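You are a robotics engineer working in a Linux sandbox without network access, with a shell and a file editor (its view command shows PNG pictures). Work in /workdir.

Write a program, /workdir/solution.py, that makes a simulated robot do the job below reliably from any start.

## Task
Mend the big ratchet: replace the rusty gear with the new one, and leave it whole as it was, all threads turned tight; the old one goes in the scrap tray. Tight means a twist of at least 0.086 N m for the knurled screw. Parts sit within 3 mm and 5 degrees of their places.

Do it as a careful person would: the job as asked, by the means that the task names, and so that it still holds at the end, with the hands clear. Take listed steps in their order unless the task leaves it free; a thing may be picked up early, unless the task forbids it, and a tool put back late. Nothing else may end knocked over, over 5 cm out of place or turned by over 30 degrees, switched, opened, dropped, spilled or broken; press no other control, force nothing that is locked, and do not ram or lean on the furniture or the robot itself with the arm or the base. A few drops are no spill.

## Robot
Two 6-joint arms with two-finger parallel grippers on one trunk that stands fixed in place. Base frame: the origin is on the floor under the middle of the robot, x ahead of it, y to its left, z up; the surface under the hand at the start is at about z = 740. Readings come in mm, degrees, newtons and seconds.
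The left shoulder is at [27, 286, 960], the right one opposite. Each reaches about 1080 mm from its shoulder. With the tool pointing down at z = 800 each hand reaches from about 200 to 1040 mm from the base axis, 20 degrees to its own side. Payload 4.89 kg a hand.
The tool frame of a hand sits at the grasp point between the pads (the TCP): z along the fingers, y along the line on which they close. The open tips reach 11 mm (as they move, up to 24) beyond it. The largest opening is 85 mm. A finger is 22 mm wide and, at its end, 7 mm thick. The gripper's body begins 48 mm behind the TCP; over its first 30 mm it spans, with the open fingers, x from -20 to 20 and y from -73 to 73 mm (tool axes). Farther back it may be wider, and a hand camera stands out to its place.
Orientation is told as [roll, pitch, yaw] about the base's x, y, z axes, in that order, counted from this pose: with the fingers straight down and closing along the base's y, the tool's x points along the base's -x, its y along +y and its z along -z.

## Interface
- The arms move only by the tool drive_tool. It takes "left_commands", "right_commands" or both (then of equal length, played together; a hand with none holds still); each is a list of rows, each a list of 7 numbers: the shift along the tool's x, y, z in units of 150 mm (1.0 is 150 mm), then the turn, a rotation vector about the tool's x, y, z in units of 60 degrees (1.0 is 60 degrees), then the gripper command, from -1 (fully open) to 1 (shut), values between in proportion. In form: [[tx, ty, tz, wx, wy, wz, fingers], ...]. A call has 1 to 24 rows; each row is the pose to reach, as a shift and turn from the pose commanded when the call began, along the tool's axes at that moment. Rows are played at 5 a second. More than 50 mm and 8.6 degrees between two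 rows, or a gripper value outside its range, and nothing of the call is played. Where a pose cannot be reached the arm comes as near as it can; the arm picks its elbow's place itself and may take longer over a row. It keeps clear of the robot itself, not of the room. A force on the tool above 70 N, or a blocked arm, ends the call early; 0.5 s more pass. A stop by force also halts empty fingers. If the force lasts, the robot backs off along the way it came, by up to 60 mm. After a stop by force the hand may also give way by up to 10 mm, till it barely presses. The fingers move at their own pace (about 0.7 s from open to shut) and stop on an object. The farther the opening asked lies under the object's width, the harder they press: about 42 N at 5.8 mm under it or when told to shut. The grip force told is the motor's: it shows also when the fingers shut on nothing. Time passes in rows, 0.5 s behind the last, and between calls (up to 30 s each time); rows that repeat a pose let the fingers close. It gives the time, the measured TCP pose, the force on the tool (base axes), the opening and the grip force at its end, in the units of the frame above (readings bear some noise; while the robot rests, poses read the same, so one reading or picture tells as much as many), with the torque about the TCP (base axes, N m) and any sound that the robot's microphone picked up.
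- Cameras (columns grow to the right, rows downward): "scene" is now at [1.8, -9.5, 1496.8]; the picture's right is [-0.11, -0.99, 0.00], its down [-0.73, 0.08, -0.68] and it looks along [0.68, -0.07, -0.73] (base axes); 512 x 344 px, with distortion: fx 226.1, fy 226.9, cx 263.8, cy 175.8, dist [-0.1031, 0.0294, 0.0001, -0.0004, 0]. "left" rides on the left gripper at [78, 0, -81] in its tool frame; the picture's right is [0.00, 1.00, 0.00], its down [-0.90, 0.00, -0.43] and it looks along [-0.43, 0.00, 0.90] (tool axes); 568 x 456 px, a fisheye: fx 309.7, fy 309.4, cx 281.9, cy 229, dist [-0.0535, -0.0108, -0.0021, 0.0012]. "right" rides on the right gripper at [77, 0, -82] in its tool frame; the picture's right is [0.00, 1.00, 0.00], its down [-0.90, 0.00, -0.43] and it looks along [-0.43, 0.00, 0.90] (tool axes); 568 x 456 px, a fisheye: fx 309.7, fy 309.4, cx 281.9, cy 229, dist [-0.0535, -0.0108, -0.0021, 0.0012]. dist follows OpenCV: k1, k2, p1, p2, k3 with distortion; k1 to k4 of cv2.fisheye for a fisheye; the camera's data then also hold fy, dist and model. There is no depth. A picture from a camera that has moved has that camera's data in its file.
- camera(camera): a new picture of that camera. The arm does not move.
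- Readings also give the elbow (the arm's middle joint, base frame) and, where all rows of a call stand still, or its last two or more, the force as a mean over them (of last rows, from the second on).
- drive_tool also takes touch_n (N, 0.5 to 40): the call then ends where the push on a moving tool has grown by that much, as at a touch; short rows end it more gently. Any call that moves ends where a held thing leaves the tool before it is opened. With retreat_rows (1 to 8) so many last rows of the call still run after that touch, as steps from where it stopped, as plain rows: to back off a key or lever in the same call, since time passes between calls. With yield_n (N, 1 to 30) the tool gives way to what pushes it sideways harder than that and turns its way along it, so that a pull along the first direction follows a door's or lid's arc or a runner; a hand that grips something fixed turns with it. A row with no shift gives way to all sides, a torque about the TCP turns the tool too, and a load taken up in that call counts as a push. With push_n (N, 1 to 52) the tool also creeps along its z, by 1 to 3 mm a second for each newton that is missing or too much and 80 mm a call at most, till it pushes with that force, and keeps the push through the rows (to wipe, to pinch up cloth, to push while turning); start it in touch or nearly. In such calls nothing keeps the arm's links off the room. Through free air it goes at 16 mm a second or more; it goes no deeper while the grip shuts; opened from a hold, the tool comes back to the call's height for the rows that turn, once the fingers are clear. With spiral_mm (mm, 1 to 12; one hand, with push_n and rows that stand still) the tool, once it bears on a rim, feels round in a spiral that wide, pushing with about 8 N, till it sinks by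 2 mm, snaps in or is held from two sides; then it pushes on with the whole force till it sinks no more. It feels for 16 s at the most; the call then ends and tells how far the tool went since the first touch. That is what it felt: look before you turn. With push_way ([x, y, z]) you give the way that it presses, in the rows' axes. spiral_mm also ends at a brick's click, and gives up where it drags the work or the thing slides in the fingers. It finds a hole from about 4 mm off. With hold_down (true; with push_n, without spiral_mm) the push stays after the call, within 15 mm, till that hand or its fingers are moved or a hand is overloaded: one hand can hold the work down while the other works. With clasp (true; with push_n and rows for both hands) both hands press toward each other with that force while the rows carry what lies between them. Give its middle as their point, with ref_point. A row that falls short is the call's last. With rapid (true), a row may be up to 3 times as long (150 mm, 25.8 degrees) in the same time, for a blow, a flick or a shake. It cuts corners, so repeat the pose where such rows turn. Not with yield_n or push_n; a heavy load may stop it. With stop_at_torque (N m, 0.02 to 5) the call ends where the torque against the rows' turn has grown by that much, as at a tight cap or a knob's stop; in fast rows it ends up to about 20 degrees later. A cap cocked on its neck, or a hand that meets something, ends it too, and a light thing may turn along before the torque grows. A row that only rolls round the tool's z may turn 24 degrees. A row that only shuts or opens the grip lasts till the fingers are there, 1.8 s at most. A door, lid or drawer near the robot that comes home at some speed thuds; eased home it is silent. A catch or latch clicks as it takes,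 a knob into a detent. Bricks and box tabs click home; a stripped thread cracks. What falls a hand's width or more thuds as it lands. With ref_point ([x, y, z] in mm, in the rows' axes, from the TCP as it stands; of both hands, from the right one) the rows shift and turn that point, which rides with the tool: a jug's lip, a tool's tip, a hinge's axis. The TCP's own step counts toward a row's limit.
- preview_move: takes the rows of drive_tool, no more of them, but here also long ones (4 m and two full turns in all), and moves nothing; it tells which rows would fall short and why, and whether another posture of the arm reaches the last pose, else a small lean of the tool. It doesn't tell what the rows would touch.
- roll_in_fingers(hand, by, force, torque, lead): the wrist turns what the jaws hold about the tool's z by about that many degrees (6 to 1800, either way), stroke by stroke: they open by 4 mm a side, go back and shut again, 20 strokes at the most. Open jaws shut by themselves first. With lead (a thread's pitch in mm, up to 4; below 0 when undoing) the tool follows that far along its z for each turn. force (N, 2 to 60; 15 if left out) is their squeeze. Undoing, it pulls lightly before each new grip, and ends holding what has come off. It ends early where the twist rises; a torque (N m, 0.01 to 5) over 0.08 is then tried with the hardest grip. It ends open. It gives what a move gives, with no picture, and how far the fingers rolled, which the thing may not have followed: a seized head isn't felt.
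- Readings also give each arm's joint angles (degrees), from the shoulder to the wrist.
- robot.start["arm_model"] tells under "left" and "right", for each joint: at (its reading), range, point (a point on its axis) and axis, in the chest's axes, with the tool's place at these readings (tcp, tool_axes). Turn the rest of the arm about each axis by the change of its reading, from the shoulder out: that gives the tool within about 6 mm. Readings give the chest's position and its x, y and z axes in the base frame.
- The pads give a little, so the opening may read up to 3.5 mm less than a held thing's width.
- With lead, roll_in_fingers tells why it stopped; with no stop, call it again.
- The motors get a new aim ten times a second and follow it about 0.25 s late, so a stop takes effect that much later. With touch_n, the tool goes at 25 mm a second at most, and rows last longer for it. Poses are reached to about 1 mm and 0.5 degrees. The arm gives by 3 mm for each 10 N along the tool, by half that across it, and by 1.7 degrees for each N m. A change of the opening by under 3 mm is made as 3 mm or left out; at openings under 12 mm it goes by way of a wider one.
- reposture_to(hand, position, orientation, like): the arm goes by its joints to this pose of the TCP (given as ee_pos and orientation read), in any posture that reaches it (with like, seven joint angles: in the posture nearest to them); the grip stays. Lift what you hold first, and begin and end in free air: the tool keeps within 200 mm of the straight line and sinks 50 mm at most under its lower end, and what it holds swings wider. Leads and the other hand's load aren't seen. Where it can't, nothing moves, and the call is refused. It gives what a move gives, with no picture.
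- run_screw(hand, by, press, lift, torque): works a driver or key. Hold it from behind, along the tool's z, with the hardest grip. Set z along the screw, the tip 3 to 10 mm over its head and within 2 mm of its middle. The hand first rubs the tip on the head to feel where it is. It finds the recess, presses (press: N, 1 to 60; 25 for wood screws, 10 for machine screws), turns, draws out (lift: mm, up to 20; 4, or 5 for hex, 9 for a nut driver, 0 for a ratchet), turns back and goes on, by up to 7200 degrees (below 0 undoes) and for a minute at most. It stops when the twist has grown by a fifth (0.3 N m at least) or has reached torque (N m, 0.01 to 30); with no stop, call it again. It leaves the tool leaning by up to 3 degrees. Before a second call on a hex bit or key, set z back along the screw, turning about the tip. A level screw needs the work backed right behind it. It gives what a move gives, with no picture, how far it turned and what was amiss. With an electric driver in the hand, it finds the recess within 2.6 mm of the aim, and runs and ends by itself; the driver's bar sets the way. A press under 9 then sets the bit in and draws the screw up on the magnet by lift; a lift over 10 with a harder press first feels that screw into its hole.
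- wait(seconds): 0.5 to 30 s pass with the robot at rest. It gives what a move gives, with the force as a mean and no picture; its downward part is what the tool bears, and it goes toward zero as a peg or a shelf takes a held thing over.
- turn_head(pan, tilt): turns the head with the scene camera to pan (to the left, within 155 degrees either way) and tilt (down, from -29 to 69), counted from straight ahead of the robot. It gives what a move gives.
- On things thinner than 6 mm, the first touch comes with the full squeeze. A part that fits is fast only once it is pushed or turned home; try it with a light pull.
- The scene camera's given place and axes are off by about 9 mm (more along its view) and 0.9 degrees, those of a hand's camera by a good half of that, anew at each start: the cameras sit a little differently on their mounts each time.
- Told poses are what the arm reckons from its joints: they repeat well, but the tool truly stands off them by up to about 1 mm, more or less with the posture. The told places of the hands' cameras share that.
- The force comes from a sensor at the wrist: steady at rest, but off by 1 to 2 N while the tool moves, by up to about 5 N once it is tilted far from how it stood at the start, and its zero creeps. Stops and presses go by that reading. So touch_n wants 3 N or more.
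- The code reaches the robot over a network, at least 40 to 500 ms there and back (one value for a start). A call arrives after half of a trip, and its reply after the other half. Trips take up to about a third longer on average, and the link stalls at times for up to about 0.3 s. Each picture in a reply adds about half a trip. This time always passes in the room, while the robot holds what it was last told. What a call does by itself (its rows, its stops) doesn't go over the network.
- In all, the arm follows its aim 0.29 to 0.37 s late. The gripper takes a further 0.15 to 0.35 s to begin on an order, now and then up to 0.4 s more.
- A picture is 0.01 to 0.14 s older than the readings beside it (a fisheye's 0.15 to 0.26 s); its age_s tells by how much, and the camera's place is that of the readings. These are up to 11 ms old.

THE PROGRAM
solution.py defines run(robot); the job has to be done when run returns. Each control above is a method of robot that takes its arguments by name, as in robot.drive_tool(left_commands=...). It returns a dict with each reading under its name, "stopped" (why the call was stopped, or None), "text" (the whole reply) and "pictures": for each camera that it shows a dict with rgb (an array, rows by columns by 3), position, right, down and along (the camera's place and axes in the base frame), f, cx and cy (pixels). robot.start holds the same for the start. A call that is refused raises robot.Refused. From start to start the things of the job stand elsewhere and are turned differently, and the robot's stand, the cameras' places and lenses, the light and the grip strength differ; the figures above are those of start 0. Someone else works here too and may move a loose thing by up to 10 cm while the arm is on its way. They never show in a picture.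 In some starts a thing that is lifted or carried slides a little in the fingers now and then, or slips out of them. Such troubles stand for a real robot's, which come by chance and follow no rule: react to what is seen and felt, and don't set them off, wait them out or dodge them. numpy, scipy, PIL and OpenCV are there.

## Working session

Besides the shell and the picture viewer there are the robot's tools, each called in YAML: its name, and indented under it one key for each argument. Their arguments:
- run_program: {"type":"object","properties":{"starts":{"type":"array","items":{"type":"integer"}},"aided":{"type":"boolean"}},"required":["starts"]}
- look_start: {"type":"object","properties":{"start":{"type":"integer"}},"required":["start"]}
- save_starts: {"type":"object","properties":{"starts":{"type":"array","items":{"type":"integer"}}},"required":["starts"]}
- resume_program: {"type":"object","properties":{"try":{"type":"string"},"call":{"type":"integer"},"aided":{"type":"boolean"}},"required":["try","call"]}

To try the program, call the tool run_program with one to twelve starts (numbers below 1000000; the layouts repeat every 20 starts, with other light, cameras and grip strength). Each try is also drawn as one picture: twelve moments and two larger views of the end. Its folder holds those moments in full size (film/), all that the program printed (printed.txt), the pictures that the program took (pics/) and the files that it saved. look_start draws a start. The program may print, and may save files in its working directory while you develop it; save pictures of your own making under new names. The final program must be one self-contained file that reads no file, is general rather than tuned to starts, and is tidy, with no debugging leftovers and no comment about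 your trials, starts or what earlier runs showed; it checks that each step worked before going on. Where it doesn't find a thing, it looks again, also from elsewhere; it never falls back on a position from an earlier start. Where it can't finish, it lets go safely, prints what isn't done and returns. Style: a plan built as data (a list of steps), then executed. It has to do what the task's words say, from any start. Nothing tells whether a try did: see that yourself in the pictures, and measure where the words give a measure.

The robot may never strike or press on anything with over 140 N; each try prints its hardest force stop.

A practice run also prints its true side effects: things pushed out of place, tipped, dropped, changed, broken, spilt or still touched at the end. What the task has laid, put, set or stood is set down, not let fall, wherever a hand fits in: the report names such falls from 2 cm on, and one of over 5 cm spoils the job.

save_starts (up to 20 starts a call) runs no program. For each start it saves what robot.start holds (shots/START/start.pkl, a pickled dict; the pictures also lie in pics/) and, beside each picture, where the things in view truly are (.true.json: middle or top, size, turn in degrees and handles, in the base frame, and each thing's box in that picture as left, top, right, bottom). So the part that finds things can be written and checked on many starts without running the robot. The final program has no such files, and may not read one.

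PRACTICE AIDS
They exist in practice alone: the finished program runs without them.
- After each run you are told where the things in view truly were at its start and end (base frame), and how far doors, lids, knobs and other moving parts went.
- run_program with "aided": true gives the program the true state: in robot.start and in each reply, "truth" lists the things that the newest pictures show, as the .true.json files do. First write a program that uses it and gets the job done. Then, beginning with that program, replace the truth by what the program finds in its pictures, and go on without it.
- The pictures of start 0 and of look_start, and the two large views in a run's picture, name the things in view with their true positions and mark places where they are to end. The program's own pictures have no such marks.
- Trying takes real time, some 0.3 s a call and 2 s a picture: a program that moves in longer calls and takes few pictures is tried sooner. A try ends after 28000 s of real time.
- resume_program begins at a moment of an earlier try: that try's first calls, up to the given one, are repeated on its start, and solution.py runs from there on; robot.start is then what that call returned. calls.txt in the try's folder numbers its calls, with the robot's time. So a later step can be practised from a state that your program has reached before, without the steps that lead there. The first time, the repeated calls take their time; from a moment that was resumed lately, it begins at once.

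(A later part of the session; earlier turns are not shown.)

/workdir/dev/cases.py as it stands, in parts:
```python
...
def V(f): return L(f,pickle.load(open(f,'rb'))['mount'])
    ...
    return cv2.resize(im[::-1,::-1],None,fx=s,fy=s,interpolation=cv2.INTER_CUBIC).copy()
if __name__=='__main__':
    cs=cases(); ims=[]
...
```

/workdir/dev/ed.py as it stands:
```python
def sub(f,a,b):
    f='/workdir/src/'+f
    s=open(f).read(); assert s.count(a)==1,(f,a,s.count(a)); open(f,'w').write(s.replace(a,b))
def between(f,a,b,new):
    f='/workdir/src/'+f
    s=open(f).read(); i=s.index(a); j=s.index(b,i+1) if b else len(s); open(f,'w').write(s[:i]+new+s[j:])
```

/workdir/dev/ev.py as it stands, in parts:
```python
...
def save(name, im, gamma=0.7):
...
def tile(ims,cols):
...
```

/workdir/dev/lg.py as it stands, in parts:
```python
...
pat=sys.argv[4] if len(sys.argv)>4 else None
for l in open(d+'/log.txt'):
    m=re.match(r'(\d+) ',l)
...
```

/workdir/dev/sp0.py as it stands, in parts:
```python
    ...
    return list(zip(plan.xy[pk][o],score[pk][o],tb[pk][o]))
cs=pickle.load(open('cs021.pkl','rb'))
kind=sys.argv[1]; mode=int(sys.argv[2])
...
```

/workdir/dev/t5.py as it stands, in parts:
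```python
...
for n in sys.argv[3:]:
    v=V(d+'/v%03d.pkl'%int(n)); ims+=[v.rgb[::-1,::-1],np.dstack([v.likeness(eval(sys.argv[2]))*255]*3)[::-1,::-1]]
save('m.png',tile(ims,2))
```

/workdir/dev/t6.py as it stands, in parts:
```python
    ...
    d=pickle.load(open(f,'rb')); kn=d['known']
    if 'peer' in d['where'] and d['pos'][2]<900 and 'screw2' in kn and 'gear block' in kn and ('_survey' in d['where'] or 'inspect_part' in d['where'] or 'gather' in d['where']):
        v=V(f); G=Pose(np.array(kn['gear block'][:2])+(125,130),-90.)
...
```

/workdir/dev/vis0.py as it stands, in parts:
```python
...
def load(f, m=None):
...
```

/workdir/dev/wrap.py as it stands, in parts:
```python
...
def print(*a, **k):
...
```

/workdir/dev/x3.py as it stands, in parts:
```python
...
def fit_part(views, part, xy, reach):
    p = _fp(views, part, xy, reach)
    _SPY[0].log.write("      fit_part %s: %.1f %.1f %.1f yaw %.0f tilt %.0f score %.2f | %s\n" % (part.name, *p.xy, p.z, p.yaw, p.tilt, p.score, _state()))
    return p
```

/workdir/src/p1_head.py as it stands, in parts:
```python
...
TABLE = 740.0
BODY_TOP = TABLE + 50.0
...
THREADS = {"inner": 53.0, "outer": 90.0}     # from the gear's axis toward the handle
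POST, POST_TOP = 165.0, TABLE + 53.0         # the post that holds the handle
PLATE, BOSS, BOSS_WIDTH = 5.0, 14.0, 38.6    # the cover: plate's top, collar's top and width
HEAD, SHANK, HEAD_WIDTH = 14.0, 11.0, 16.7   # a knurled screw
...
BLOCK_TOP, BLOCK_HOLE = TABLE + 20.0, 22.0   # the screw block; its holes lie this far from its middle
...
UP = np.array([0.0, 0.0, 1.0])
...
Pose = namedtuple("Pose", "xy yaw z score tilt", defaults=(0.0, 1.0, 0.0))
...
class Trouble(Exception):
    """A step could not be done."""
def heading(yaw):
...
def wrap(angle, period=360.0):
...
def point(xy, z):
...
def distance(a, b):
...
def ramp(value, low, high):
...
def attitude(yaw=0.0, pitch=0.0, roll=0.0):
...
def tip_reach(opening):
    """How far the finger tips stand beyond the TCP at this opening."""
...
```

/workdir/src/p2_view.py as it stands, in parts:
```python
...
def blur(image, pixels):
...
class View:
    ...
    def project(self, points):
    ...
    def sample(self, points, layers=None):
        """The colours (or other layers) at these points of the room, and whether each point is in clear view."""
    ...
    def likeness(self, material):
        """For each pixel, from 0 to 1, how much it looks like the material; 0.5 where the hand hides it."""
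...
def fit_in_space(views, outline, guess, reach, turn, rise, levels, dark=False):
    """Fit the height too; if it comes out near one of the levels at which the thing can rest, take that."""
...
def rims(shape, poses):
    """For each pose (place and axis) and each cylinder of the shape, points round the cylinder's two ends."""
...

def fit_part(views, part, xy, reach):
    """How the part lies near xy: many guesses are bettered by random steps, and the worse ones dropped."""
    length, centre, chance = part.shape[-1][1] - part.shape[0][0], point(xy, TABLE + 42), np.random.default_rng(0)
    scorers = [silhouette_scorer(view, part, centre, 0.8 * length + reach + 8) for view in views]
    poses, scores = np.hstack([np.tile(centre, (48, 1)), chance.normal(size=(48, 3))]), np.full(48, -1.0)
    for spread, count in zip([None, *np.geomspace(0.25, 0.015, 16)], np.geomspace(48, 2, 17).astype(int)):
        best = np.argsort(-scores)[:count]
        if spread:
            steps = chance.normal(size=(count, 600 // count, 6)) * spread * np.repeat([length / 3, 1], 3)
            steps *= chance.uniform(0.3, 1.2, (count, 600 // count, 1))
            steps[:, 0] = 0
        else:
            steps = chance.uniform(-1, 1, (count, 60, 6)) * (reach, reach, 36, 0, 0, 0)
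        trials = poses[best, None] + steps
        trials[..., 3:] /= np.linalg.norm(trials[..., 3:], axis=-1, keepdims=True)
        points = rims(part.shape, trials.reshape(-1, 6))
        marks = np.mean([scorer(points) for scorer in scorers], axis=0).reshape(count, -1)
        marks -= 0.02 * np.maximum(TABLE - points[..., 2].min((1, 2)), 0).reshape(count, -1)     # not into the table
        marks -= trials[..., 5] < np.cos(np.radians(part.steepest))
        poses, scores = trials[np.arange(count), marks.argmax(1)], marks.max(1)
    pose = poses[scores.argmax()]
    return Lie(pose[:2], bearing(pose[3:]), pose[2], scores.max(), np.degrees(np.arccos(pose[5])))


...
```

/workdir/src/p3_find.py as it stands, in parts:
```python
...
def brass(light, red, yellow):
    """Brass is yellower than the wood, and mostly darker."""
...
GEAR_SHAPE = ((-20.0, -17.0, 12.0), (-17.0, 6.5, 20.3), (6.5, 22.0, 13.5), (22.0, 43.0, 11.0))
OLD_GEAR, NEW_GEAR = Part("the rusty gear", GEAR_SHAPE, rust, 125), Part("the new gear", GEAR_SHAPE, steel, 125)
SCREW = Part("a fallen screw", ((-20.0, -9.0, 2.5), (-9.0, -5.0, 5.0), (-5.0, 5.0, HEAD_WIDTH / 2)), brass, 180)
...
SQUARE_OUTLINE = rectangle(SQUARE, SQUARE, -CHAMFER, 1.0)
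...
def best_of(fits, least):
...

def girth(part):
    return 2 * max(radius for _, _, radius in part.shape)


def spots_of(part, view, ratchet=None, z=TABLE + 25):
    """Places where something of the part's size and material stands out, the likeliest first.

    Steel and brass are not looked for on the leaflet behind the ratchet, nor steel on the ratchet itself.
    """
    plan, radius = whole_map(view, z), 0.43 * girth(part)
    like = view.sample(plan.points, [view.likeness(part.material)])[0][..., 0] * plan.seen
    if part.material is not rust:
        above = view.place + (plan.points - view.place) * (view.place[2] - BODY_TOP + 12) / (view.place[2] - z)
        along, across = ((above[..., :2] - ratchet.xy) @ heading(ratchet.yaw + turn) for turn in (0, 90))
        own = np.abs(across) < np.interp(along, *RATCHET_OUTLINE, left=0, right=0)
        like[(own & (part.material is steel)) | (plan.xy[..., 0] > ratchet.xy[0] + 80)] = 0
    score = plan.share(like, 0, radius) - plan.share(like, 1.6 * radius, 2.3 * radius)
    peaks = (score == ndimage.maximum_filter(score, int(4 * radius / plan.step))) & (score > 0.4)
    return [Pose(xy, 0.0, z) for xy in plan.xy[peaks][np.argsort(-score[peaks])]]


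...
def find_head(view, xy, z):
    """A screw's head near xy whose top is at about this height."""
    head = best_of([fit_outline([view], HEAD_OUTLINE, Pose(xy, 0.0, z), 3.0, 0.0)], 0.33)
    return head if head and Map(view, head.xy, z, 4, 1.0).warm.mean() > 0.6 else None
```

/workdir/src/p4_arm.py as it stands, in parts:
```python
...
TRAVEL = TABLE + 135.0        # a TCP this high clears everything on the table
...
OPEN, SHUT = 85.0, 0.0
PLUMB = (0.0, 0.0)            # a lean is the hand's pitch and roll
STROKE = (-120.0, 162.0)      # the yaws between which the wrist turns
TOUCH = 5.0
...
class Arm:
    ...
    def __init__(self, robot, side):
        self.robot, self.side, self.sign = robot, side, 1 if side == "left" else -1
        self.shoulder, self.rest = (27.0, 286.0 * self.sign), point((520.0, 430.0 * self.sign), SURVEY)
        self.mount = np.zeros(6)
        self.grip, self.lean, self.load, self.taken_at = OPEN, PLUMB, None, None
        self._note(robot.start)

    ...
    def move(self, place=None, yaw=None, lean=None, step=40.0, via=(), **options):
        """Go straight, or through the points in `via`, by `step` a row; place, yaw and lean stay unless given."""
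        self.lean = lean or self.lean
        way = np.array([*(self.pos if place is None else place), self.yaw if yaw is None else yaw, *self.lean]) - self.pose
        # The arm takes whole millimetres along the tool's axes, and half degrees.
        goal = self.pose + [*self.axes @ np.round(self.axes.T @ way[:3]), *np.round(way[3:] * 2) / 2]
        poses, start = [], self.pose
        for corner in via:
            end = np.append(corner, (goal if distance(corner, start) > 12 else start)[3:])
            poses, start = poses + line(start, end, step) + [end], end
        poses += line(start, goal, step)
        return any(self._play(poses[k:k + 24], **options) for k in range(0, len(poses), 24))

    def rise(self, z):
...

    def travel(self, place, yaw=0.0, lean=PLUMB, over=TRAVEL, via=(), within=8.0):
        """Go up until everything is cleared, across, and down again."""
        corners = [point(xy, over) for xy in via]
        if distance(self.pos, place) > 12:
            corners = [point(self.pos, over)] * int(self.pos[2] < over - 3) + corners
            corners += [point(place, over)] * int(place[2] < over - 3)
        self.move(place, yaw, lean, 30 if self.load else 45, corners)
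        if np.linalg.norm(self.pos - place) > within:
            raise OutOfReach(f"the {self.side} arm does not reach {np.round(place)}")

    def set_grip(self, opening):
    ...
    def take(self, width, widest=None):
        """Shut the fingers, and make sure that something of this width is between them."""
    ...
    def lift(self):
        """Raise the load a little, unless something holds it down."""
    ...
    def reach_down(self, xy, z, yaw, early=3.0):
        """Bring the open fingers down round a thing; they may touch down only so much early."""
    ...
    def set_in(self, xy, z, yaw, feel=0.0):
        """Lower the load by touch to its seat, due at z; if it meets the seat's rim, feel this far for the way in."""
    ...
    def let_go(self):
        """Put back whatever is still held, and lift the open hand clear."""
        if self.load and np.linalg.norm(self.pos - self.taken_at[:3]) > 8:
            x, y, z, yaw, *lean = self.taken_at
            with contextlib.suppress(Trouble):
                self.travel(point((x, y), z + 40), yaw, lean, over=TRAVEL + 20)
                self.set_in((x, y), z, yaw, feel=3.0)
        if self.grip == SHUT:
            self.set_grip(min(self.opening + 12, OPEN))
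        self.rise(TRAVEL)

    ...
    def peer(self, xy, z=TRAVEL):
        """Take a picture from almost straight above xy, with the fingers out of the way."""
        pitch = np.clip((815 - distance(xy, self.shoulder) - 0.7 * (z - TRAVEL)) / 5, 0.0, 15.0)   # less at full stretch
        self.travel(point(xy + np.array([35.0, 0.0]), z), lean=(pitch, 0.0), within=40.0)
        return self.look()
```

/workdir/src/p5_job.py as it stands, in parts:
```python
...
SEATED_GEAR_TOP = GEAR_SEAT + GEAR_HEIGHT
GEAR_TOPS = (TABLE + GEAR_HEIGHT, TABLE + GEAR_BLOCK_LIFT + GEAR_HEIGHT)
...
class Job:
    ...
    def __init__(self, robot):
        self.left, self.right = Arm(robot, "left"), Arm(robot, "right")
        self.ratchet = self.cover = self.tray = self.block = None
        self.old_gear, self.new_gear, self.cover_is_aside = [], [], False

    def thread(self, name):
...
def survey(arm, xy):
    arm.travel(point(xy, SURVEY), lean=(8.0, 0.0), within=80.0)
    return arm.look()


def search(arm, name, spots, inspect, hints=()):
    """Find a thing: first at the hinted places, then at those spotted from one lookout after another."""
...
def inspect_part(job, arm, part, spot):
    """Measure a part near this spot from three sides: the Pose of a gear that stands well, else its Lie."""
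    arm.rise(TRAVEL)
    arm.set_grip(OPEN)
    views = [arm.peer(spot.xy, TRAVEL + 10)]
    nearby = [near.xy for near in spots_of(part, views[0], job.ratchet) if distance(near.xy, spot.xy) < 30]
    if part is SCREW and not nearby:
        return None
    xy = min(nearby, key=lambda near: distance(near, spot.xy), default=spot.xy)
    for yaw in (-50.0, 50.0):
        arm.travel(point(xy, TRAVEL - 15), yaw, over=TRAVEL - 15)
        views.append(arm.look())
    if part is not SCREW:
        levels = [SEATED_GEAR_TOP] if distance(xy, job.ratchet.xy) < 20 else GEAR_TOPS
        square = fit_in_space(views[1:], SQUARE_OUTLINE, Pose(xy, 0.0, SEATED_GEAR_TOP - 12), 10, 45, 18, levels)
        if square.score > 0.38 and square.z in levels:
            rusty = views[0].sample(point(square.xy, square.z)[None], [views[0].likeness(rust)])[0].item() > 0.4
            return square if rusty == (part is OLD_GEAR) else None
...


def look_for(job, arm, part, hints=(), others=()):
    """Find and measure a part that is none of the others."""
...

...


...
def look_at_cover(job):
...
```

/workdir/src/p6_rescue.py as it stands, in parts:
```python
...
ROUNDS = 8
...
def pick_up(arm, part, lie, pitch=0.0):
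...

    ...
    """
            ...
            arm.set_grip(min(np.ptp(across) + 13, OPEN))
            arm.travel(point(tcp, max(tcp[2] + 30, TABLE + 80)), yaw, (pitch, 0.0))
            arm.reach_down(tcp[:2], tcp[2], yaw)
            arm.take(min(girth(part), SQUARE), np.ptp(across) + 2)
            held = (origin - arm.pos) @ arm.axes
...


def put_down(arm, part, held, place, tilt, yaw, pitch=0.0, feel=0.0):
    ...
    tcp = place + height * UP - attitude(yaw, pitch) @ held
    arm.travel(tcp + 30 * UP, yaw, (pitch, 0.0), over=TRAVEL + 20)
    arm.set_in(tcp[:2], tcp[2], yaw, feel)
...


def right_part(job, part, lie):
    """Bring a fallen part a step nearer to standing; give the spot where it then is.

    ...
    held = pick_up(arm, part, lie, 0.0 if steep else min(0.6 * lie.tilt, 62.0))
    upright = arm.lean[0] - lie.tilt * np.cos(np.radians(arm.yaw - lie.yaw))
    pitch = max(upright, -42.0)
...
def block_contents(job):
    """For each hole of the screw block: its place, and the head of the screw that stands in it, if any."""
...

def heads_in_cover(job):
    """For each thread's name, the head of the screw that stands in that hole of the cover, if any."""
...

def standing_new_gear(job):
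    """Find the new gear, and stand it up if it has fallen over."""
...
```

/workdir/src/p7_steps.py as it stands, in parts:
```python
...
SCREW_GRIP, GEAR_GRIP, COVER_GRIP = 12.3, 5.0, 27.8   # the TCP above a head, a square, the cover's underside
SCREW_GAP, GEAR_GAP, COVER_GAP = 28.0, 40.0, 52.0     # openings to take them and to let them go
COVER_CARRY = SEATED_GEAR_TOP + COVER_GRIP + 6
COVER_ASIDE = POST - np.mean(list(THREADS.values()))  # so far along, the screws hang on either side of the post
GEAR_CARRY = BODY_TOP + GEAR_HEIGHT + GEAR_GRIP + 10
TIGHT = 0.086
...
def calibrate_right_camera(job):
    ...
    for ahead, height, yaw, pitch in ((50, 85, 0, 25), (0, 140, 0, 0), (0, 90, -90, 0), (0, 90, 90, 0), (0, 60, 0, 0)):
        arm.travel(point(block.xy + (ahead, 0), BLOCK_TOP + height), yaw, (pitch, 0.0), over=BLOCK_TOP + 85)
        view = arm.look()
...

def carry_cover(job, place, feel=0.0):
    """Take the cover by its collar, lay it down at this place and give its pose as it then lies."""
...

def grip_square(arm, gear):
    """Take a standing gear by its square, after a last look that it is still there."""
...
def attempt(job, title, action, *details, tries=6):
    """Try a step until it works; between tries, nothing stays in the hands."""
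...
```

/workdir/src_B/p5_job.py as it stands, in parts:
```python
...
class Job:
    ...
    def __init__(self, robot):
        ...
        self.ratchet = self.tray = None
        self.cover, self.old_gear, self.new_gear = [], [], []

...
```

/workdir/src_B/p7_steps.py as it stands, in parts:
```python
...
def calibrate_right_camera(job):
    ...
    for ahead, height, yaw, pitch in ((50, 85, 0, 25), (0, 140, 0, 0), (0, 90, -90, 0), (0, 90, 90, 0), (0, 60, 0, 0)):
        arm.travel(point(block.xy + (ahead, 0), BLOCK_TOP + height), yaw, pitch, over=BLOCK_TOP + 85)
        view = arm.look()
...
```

View /workdir/pics/m.png

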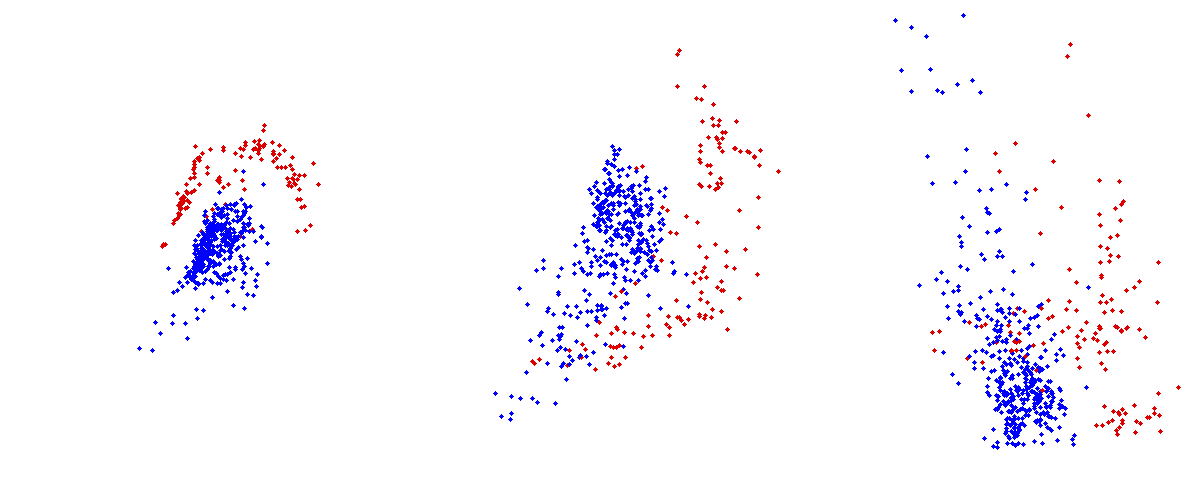

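```bash
cd /workdir/dev; cat > t7.py <<'E'
from ev import *
rows=pickle.load(open('brass.pkl','rb')); t=rows[:,0]; l,r,y,tex,sd=rows[:,1:].T
def fit(name,X):
    X=np.c_[X,np.ones(len(X))]
    res=optimize.minimize(lambda w:np.sum(np.logaddexp(0,-(2*t-1)*(X@w))*np.where(t,2,1))+1e-3*w[:-1]@w[:-1],np.zeros(X.shape[1]))
    s=X@res.x; k=abs(res.x[0]); print(name,res.x/k,'miss',((s<0)&(t==1)).sum(),'false',((s>0)&(t==0)).sum(), np.percentile(s[t==1]/k,[2,10,50,90]),np.percentile(s[t==0]/k,[10,50,90,98]))
fit('yrl',np.c_[y,r,l]); fit('yl',np.c_[y,l]); fit('y',np.c_[y]); fit('yrl2',np.c_[y,r,l,l*l]); fit('+rr',np.c_[y,r,l,(r-.45)**2]); fit('tex',np.c_[y,r,l,np.minimum(tex,.05)])
o=np.argsort(l); 
for k in np.array_split(o,8): print(np.round(l[k].mean(),2),'true',np.percentile(y[k][t[k]==1],[10,50]) if t[k].any() else '',np.percentile(r[k][t[k]==1],[50]) if t[k].any() else '','false',np.percentile(y[k][t[k]==0],[50,90]) if (t[k]==0).any() else '',np.percentile(r[k][t[k]==0],[50]) if (t[k]==0).any() else '')
E
python3 t7.py
```

```text
yrl [ 1.   -0.12  0.01 -0.6 ] miss 18 false 31 [-0.05 -0.03  0.06  0.13] [-0.13 -0.06 -0.01  0.02]
yl [ 1.    0.02 -0.64] miss 21 false 32 [-0.05 -0.03  0.06  0.13] [-0.14 -0.07 -0.01  0.02]
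y [ 1.   -0.67] miss 21 false 31 [-0.05 -0.02  0.06  0.13] [-0.13 -0.06 -0.    0.02]
yrl2 [ 1.   -0.25  0.5   0.18 -0.22] miss 12 false 8 [-0.05  0.01  0.09  0.13] [-0.12 -0.07 -0.02 -0.  ]
+rr [ 1.   -0.28  0.    2.51 -0.55] miss 16 false 18 [-0.05 -0.02  0.06  0.12] [-0.13 -0.07 -0.01  0.01]
tex [ 1.    0.06  0.05  2.14 -0.69] miss 14 false 18 [-0.04 -0.    0.08  0.14] [-0.13 -0.07 -0.02  0.01]
-2.1 true [0.65 0.74] [0.57] false [0.55 0.59] [0.47]
-1.82 true [0.69 0.8 ] [0.52] false [0.57 0.63] [0.45]
-1.6 true [0.73 0.76] [0.45] false [0.61 0.68] [0.43]
-1.47 true [0.69 0.8 ] [0.49] false [0.63 0.67] [0.44]
-1.34 true [0.65 0.74] [0.44] false [0.62 0.67] [0.43]
-1.24 true [0.67 0.71] [0.44] false [0.62 0.65] [0.44]
-1.13 true [0.67 0.7 ] [0.39] false [0.6  0.67] [0.43]
-0.87 true [0.63 0.7 ] [0.39] false [0.6  0.63] [0.43]
```

```bash
cd /workdir/dev; cat > fp.py <<'E'
from cases import *
from multiprocessing import Pool
def triples():
    out=[]
    for run,n,t,fs,kn in pickle.load(open('cs021.pkl','rb')):
        if 'cover' in n: continue
        out.append((fs[1:],'screw' if 'screw' in n else n))
    for d in sorted(glob.glob('/workdir/runs/02[6-9]_*')+glob.glob('/workdir/runs/03*_*')):
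        n=0; cams=[]; seen=[]
        for l in open(d+'/log.txt'):
            m=re.match(r'(\d+) .* camera ',l)
            if m: cams.append(d+'/v%03d.pkl'%int(m.group(1)))
            m=re.search(r'fit_part (.*?): (\S+) (\S+)',l)
            if m:
                k='screw' if 'screw' in m.group(1) else m.group(1)[4:]; xy=np.array([float(m.group(2)),float(m.group(3))])
                if all(distance(xy,o)>6 for o in seen): out.append((cams[-3:],k)); seen.append(xy)
    return out
PART={'screw':SCREW,'new gear':NEW_GEAR,'rusty gear':OLD_GEAR}
def job(a):
    fs,k=a; cv2.setNumThreads(1); vs=[V(f) for f in fs]; kn=vs[-1].d['known']; part=PART[k]
    xy=vs[1].tcp[:2]
    sp=[s.xy for s in spots_of(part,vs[0],Pose(np.array(kn['gear block'][:2])+(125,130),-90.)) if distance(s.xy,xy)<30]
    if sp: xy=min(sp,key=lambda s:distance(s,xy))
    p=fit_part(vs,part,xy,0.5*girth(part)+2)
    ax=point(np.sin(np.radians(p.tilt))*heading(p.yaw),np.cos(np.radians(p.tilt))); mid=point(p.xy,p.z)+ax*(part.shape[-1][1]+part.shape[0][0])/2
    t=min((kn[n] for n in kn if n.startswith(k) and 'block' not in n),key=lambda t:distance(t,mid)); true=distance(t,mid)<18
    ims=[]
    for v in vs[:2]:
        im=cv2.resize(v.rgb,None,fx=2,fy=2,interpolation=cv2.INTER_CUBIC); r=40 if part is SCREW else 75
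        for s in v.project(rims(part.shape,np.r_[p.xy,p.z,ax][None]))[0]: cv2.polylines(im,[cv2.convexHull(((s*2+.5)*16).astype(np.int32))],True,(0,255,0),1,cv2.LINE_AA,4)
        im=cv2.resize(cv2.getRectSubPix(im,(4*r,4*r),tuple(map(float,v.project(point(p.xy,p.z))*2)))[::-1,::-1],(200,200),interpolation=cv2.INTER_AREA)
        cv2.putText(im,'%s %.2f'%('T' if true else 'F',p.score),(3,14),0,0.5,(255,255,0)); ims.append(im)
    bad=not true or np.abs(mid-t[:3]).max()>4 or abs(p.tilt-t[4])>14
    return true,p.score,bad,'%s %s %.2f %s'%(fs[0][-20:-4],'T' if true else 'F',p.score,('z%d t%d d%s dt%+.0f'%(t[2],t[4],np.round(mid-t[:3]),p.tilt-t[4]) if true else 'z%.0f'%p.z))+('' if sp else ' nospot'),ims
if __name__=='__main__':
    cs=[c for c in triples() if c[1]==sys.argv[1]]
    res=Pool(2).map(job,cs)
    for r in res:
        if r[2] or len(sys.argv)>2: print(r[3])
    print('true',np.sort([r[1] for r in res if r[0]])); print('false',np.sort([r[1] for r in res if not r[0]]))
    bad=sum((r[4] for r in res if r[2]),[])
    if bad: save('m.png',tile(bad[:48],8))
E
time python3 fp.py screw
```

```text
021_start40/v167 T 1.39 z799 t2 d[4. 0. 4.] dt+31
021_start40/v176 T 1.28 z806 t0 d[ 0. -2.  1.] dt+16
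021_start47/v157 T 1.39 z799 t19 d[ 5. -4.  1.] dt+11
021_start52/v157 T 1.42 z799 t2 d[ 3. -1.  1.] dt+20
021_start52/v166 T 1.41 z798 t121 d[  5.  -7. -12.] dt-96
021_start54/v164 T 1.44 z799 t2 d[ 4. -0.  1.] dt+19
021_start55/v171 T 1.40 z799 t2 d[ 5. -1.  4.] dt+32
021_start55/v180 T 1.31 z806 t0 d[ 0.  1. 15.] dt+164
026_start40/v198 F 1.17 z760
026_start40/v256 F 1.18 z760
026_start40/v547 F 0.71 z787
026_start40/v738 F 1.17 z761
026_start47/v227 F 0.83 z784
026_start47/v240 F 1.15 z761
true [1.28 1.31 1.34 1.35 1.36 1.36 1.38 1.39 1.39 1.39 1.4  1.41 1.42 1.43 1.44 1.46 1.46 1.46 1.48 1.48 1.51 1.53 1.54 1.57]
false [0.71 0.83 1.15 1.17 1.17 1.18]
real	0m39.787s
user	1m13.726s
sys	0m0.536s
```

```bash
cd /workdir && cat > /tmp/e7.py <<'E'
import sys; sys.path.insert(0,'/workdir/dev')
from ed import *
between('p3_find.py','def brass','def steel','''def brass(light, red, yellow):
    """Brass is darker than the wood in the light, and yellower than the wood in the shade."""
    signs = ramp(yellow - 1.25 * red, 0.0, 0.12) + ramp(yellow, 0.5, 0.6) + 2 * ramp(light, -0.6, -1.6)
    golden = ramp(blur(yellow - 0.25 * red + 0.18 * (light + 1.4) ** 2, 1.5), 0.42, 0.62) / 2 + 0.5
    return ramp(signs, 0.0, 2.5) * golden * ramp(yellow, 0.22, 0.42) * ramp(yellow, 1.3, 1.0) * ramp(red, 0.75, 0.6)


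''')
E
python3 /tmp/e7.py; cd dev; python3 fp.py screw; python3 fp.py "new gear"; python3 fp.py "rusty gear"
```

```text
021_start40/v167 T 1.40 z799 t2 d[-3.  0. 15.] dt+154
021_start40/v176 T 1.32 z806 t0 d[ 0. -2.  0.] dt+16
021_start48/v165 T 1.47 z799 t2 d[ 3. -1.  1.] dt+16
021_start52/v157 T 1.44 z799 t2 d[-2. -0. 15.] dt+159
021_start52/v166 T 1.39 z798 t121 d[  5.  -6. -12.] dt-97
021_start54/v164 T 1.45 z799 t2 d[-1.  1. 15.] dt+159
021_start55/v171 T 1.40 z799 t2 d[ 5. -1.  3.] dt+27
021_start55/v180 T 1.35 z806 t0 d[ 0.  1. 15.] dt+164
026_start40/v198 F 1.13 z760
026_start40/v256 F 1.14 z760
026_start40/v547 F 0.71 z750 nospot
026_start40/v738 F 1.13 z761
026_start47/v240 F 1.11 z762
true [1.32 1.32 1.35 1.35 1.36 1.37 1.39 1.39 1.39 1.4  1.4  1.4  1.4  1.41 1.41 1.44 1.45 1.45 1.46 1.46 1.47 1.47 1.48 1.48 1.49]
false [0.71 1.11 1.13 1.13 1.14]
026_start42/v258 F 0.55 z802 nospot
026_start42/v268 F 0.91 z778 nospot
026_start42/v308 F 0.60 z800 nospot
026_start42/v403 F 0.52 z789 nospot
true [1.05 1.26 1.28 1.31 1.34 1.36 1.36 1.36 1.36 1.38 1.39 1.39]
false [0.52 0.55 0.6  0.91]
021_start40/v221 T 1.53 z773 t70 d[ 1.  1. -5.] dt+6
021_start41/v229 T 1.55 z794 t0 d[-0.  1.  5.] dt+7
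021_start47/v207 T 1.39 z794 t0 d[-3.  0.  9.] dt+10
021_start52/v212 T 1.59 z794 t0 d[-3. -2. 11.] dt+10
026_start47/v477 F 0.59 z769 nospot
true [1.39 1.43 1.45 1.48 1.49 1.51 1.53 1.55 1.56 1.56 1.59]
false [0.59]
```

```bash
cd /workdir && python3 dev/lg.py 026_start47 400 500 | cut -c1-200 | grep -v "reach_down l 1 \|take l 3\|fit calib\|mount\|calibrate" | awk '/DROP/ {p=1} p' | head -32;  python3 dev/lg.py 026_start40 140 906 'fit_part|!!!|find_head' | cut -c1-200 | head -50
```

```text
!!! DROP of width 19.0 at [599.  166.5 868.9]
!!! Trying to put the rusty gear in the scrap tray: it slipped out of the fingers
473 look_at>peer l camera p[610.8,247.5,939.2] o0,15,-0
477 inspect_part>peer l camera p[665.8,61.3,885.7] o0,15,-0
480 look_for>inspect_part l camera p[629.9,59.5,859.8] o0,-0,-50
483 look_for>inspect_part l camera p[630.5,59.6,860.0] o0,-0,50
      fit fit_in_space n76: 635.40 49.08 yaw 32.54 z 820.4 score 0.35
      fit_part the rusty gear: 638.4 64.1 766.8 yaw -159 tilt 32 score 0.60 | [new gear 516 37 771 y-81 t0]    [rusty gear 665 181 760 y-30 t104]
486 look_for>survey l camera p[590.0,61.1,999.8] o-0,8,0
489 inspect_part>peer l camera p[696.6,174.0,885.7] o0,14,0
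492 look_for>inspect_part l camera p[659.1,169.1,860.8] o0,0,-50
495 look_for>inspect_part l camera p[658.2,168.8,859.6] o0,-0,50
      fit fit_in_space n76: 657.52 176.01 yaw -15.68 z 803.4 score 0.44
      fit fit_in_space n76: 657.60 175.93 yaw -15.68 z 803.0 score 0.44
497 take_gear>grip_square l 9 p[658.1,175.8,837.4] o0,0,-16 F-0,-0,0 op40.3/0.1
499 take_gear>grip_square l camera p[658.1,175.7,837.4] o0,0,-16
      fit grip_square n76: 654.45 173.46 yaw -23.49 z 803.0 score 0.31
!!! DROP of width 38.6 at [730.6 -89.4 859.6]
!!! Trying to take off the cover: it slipped out of the fingers
!!! Trying to take off the cover: it slipped out of the fingers
      fit find_head n26: 730.37 -236.69 yaw 0.00 z 812.5 score 0.42
      fit find_head n26: 733.92 -275.10 yaw 0.00 z 812.5 score 0.30
      fit find_head n26: 618.53 -315.67 yaw 0.00 z 774.0 score 0.17
      fit find_head n26: 619.49 -363.04 yaw 0.00 z 774.0 score 0.17
      fit_part a fallen screw: 601.2 -220.1 759.8 yaw 178 tilt 57 score 1.17 |   [screw1 730 -237 800 y5 t3] [screw2 726 -275 806 y6 t34] 
!!! Trying to gather the screws: a fallen screw cannot be taken where it lies
      fit find_head n26: 730.37 -236.99 yaw 0.00 z 812.5 score 0.41
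      fit find_head n26: 734.07 -275.40 yaw 0.00 z 812.5 score 0.29
      fit find_head n26: 618.88 -316.16 yaw 0.00 z 774.0 score 0.17
      fit find_head n26: 617.78 -365.56 yaw 0.00 z 774.0 score 0.16
      fit_part a fallen screw: 590.7 -225.3 760.2 yaw -180 tilt 56 score 1.18 |   [screw1 730 -237 800 y5 t3] [screw2 726 -275 806 y6 t34] 
!!! Trying to gather the screws: a fallen screw cannot be taken where it lies
      fit find_head n26: 730.52 -236.91 yaw 0.00 z 812.5 score 0.41
      fit find_head n26: 733.77 -275.25 yaw 0.00 z 812.5 score 0.29
      fit find_head n26: 619.24 -316.47 yaw 0.00 z 774.0 score 0.17
      fit find_head n26: 619.22 -363.70 yaw 0.00 z 774.0 score 0.17
      fit_part a fallen screw: 593.1 -227.8 760.3 yaw 179 tilt 56 score 1.15 |   [screw1 730 -237 800 y5 t3] [screw2 726 -275 806 y6 t34] 
!!! Trying to gather the screws: a fallen screw cannot be taken where it lies
!!! arming old 34
!!! DROP of width 19.0 at [729.6 -90.1 868.5]
!!! Trying to put the rusty gear in the scrap tray: it slipped out of the fingers
!!! arming new 26
!!! DROP of width 19.0 at [ 573.6 -103.4  867.6]
!!! Trying to fit the new gear: it slipped out of the fingers
      fit find_head n26: 730.39 -143.09 yaw 0.00 z 811.0 score 0.40
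      fit find_head n26: 733.45 -182.19 yaw 0.00 z 811.0 score 0.30
      fit find_head n26: 730.17 -143.39 yaw 0.00 z 811.0 score 0.41
      fit find_head n26: 733.00 -181.44 yaw 0.00 z 811.0 score 0.31
      fit find_head n26: 730.24 -143.39 yaw 0.00 z 811.0 score 0.40
      fit find_head n26: 733.00 -181.44 yaw 0.00 z 811.0 score 0.30
      fit find_head n26: 617.66 -315.03 yaw 0.00 z 774.0 score 0.17
      fit find_head n26: 611.48 -365.93 yaw 0.00 z 774.0 score 0.18
      fit_part a fallen screw: 757.5 -151.6 787.1 yaw -78 tilt 111 score 0.71 |   [screw1 730 -143 801 y82 t0] [screw2 726 -182 801 y1 t38] 
      fit_part a fallen screw: 592.5 -228.9 760.8 yaw 178 tilt 52 score 1.18 |   [screw1 730 -143 801 y82 t0] [screw2 726 -182 801 y1 t38] 
!!! Trying to start the outer screw: a fallen screw cannot be taken where it lies
      fit find_head n26: 730.17 -143.17 yaw 0.00 z 811.0 score 0.40
      fit find_head n26: 732.92 -181.82 yaw 0.00 z 811.0 score 0.31
      fit find_head n26: 730.32 -143.24 yaw 0.00 z 811.0 score 0.41
      fit find_head n26: 733.00 -181.22 yaw 0.00 z 811.0 score 0.31
      fit find_head n26: 617.86 -315.17 yaw 0.00 z 774.0 score 0.17
      fit find_head n26: 618.16 -365.10 yaw 0.00 z 774.0 score 0.17
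      fit_part a fallen screw: 592.6 -228.9 760.5 yaw 175 tilt 54 score 1.17 |   [screw1 730 -143 801 y82 t0] [screw2 726 -182 801 y1 t38] 
!!! Trying to start the outer screw: a fallen screw cannot be taken where it lies
      fit find_head n26: 730.54 -143.24 yaw 0.00 z 811.0 score 0.40
      fit find_head n26: 732.92 -181.37 yaw 0.00 z 811.0 score 0.31
      fit find_head n26: 730.39 -143.24 yaw 0.00 z 811.0 score 0.40
      fit find_head n26: 733.00 -181.29 yaw 0.00 z 811.0 score 0.31
```

```bash
cd /workdir && cat > /tmp/e8.py <<'E'
import sys; sys.path.insert(0,'/workdir/dev')
from ed import *
between('p3_find.py','def brass','def steel','''def brass(light, red, yellow):
    """Brass is yellower than the wood, and mostly darker."""
    signs = ramp(yellow - 1.25 * red, 0.0, 0.12) + ramp(yellow, 0.5, 0.6) + 2 * ramp(light, -0.6, -1.6)
    return ramp(signs, 0.0, 2.5) * ramp(yellow, 0.22, 0.42) * ramp(yellow, 1.3, 1.0) * ramp(red, 0.75, 0.6)


''')
sub('p3_find.py','Pose(xy, 0.0, z), 3.0, 0.0)], 0.33)','Pose(xy, 0.0, z), 3.0, 0.0)], 0.34)')
f='p4_arm.py'
sub(f,'''PLUMB = (0.0, 0.0)            # a lean is the hand's pitch and roll
''','')
sub(f,'OPEN, PLUMB, None, None','OPEN, 0.0, None, None')
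sub(f,'self.lean = lean or self.lean','self.lean = self.lean if lean is None else lean')
sub(f,'else yaw, *self.lean]) - self.pose','else yaw, self.lean, 0]) - self.pose')
sub(f,'lean=PLUMB','lean=0.0')
sub(f,'x, y, z, yaw, *lean = self.taken_at','x, y, z, yaw, lean, _ = self.taken_at')
sub(f,'lean=(pitch, 0.0), within','lean=pitch, within')
f='p5_job.py'
sub(f,'lean=(8.0, 0.0)','lean=8.0')
sub(f,'self.old_gear, self.new_gear, self.cover_is_aside = [], [], False','self.old_gear, self.new_gear = [], []')
between(f,'''    if part is not SCREW:
        levels''','def look_for','''    if part is SCREW:
        return best_of([fit_part(views, part, xy)], 1.23)
    levels, plain = ([SEATED_GEAR_TOP], 0.4) if distance(xy, job.ratchet.xy) < 20 else (GEAR_TOPS, 0.5)
    square = fit_in_space(views[1:], SQUARE_OUTLINE, Pose(xy, 0.0, SEATED_GEAR_TOP - 12), 10, 45, 18, levels)
    rusty = views[0].sample(point(square.xy, square.z)[None], [views[0].likeness(rust)])[0].item() > 0.4
    stands = square.z in levels and rusty == (part is OLD_GEAR)
    if stands and square.score > plain:
        return square
    lie = best_of([fit_part(views, part, xy)], 1.0)
    return square if stands and lie and lie.tilt < 15 and distance(lie.xy, square.xy) < 8 else lie


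''')
sub('p2_view.py','''def fit_part(views, part, xy, reach):''','''def girth(part):
    return 2 * max(radius for _, _, radius in part.shape)


def fit_part(views, part, xy):''')
sub('p2_view.py','''    length, centre, chance = part.shape[-1][1] - part.shape[0][0], point(xy, TABLE + 42), np.random.default_rng(0)
''','''    length, reach = part.shape[-1][1] - part.shape[0][0], girth(part) / 2 + 2
    centre, chance = point(xy, TABLE + 42), np.random.default_rng(0)
''')
between('p3_find.py','def girth','def spots_of','')
f='p6_rescue.py'
sub(f,'''            arm.travel(point(tcp, max(tcp[2] + 30, TABLE + 80)), yaw, (pitch, 0.0))
            arm.reach_down(tcp[:2], tcp[2], yaw)
''','''            arm.travel(point(tcp, max(tcp[2] + 30, TABLE + 80)), yaw, pitch)
            growth = (tip_reach(np.ptp(across)) - tip_reach(arm.grip)) * -axes[2, 2]     # the tips sink as they close
            arm.reach_down(tcp[:2], tcp[2] - growth, yaw)
            arm.move(arm.pos + growth * UP)
''')
sub(f,'yaw, (pitch, 0.0), over=TRAVEL + 20)','yaw, pitch, over=TRAVEL + 20)')
sub(f,'arm.lean[0]','arm.lean')
between(f,'def heads_in_cover','def standing_new_gear','''def holes_of(cover):
    """The places of the two screws' heads, if they stand in this cover."""
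    return {name: Pose(cover.xy + along * heading(cover.yaw), 0.0, cover.z + PLATE + HEAD + 2) for name, along in THREADS.items()}


def heads_in_cover(job):
    """For each hole of the cover, the head of the screw that stands in it, if any."""
    holes = holes_of(job.cover)
    job.right.rise(TRAVEL)
    job.right.set_grip(OPEN)
    view = job.right.peer(np.mean([hole.xy for hole in holes.values()], axis=0))
    return {name: find_head(view, hole.xy, hole.z) for name, hole in holes.items()}


def gather_screws(job):
    """Stand every screw that has left its hole in the screw block."""
    heads = heads_in_cover(job)
    standing = [head for head in heads.values() if head]
    hints = [hole for name, hole in holes_of(job.cover).items() if not heads[name]]
    for _ in range(ROUNDS):
        parked = [head for _, head in block_contents(job) if head] if len(standing) < len(THREADS) else []
        if len(standing + parked) >= len(THREADS):
            return
        hints.insert(0, right_part(job, SCREW, look_for(job, job.right, SCREW, hints, standing + parked)))
    raise Trouble("a fallen screw does not come to stand")


''')
f='p7_steps.py'
sub(f,'yaw, (pitch, 0.0), over=BLOCK_TOP + 85)','yaw, pitch, over=BLOCK_TOP + 85)')
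between(f,'def carry_cover','def grip_square','''def ready_cover(job):
    """Measure the cover, after gathering any screw that has left it; one that is out of reach now is fetched later."""
    look_at_cover(job)
    if not all(heads_in_cover(job).values()):
        attempt(job, "gather the screws", gather_screws, tries=3)
        look_at_cover(job)


def carry_cover(job, place, feel=0.0):
    """Take the cover by its collar, lay it down at this place and measure how it then lies."""
    arm, cover, z = job.right, job.cover, place.z + COVER_GRIP
    crosswise = 12 < distance(cover.xy, job.ratchet.xy) < COVER_CLEAR     # the gear's square is in a finger's way
    end_yaw, lean = (job.ratchet.yaw, cover.tilt) if crosswise else (job.yaw, 0.0)
    yaw = end_yaw + wrap(cover.yaw - job.ratchet.yaw)
    tcp = point(cover.xy, cover.z) - COVER_GRIP * attitude(yaw, lean)[:, 2]
    arm.set_grip(COVER_GAP)
    arm.travel(point(tcp, tcp[2] + 42), yaw, lean, over=TRAVEL - 15)
    arm.reach_down(tcp[:2], tcp[2], yaw, early=10.0)
    arm.take(BOSS_WIDTH)
    arm.lift()
    arm.travel(point(place.xy, COVER_CARRY if feel else z + 14), end_yaw, over=COVER_CARRY)
    arm.set_in(place.xy, z, end_yaw, feel)
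    arm.set_grip(COVER_GAP)
    job.cover = place
    look_at_cover(job)


def lay_cover_aside(job):
    """Lay the cover, with the screws standing in it, across the body's end and the handle's post."""
    carry_cover(job, Pose(job.ratchet.xy + COVER_ASIDE * heading(job.ratchet.yaw), job.ratchet.yaw, (BODY_TOP + POST_TOP) / 2))
    if distance(job.cover.xy, job.ratchet.xy) < COVER_CLEAR:
        raise Trouble("the cover is not clear of the gear")


def take_off_cover(job):
    ready_cover(job)
    lay_cover_aside(job)


def put_on_cover(job):
    ready_cover(job)
    if 12 < distance(job.cover.xy, job.ratchet.xy) < COVER_CLEAR:
        lay_cover_aside(job)
    carry_cover(job, job.ratchet, feel=3.0)
    off = max(distance(job.cover.xy, job.ratchet.xy), distance(holes_of(job.cover)["outer"].xy, job.thread("outer")))
    if job.cover.z != BODY_TOP or off > 2.0:
        raise Trouble("the cover does not sit right")


''')
sub(f,'GEAR_CARRY =','COVER_CLEAR = 62.0\nGEAR_CARRY =')
E
python3 /tmp/e8.py; sed -i 's/def fit_part(views, part, xy, reach)/def fit_part(views, part, xy)/; s/_fp(views, part, xy, reach)/_fp(views, part, xy)/' dev/x3.py; sed -i 's/xy,0.5\*girth(part)+2)/xy)/' dev/fp.py; dev/build.sh dev dev/drop.py dev/x3.py
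```

```text
1325 solution.py
```

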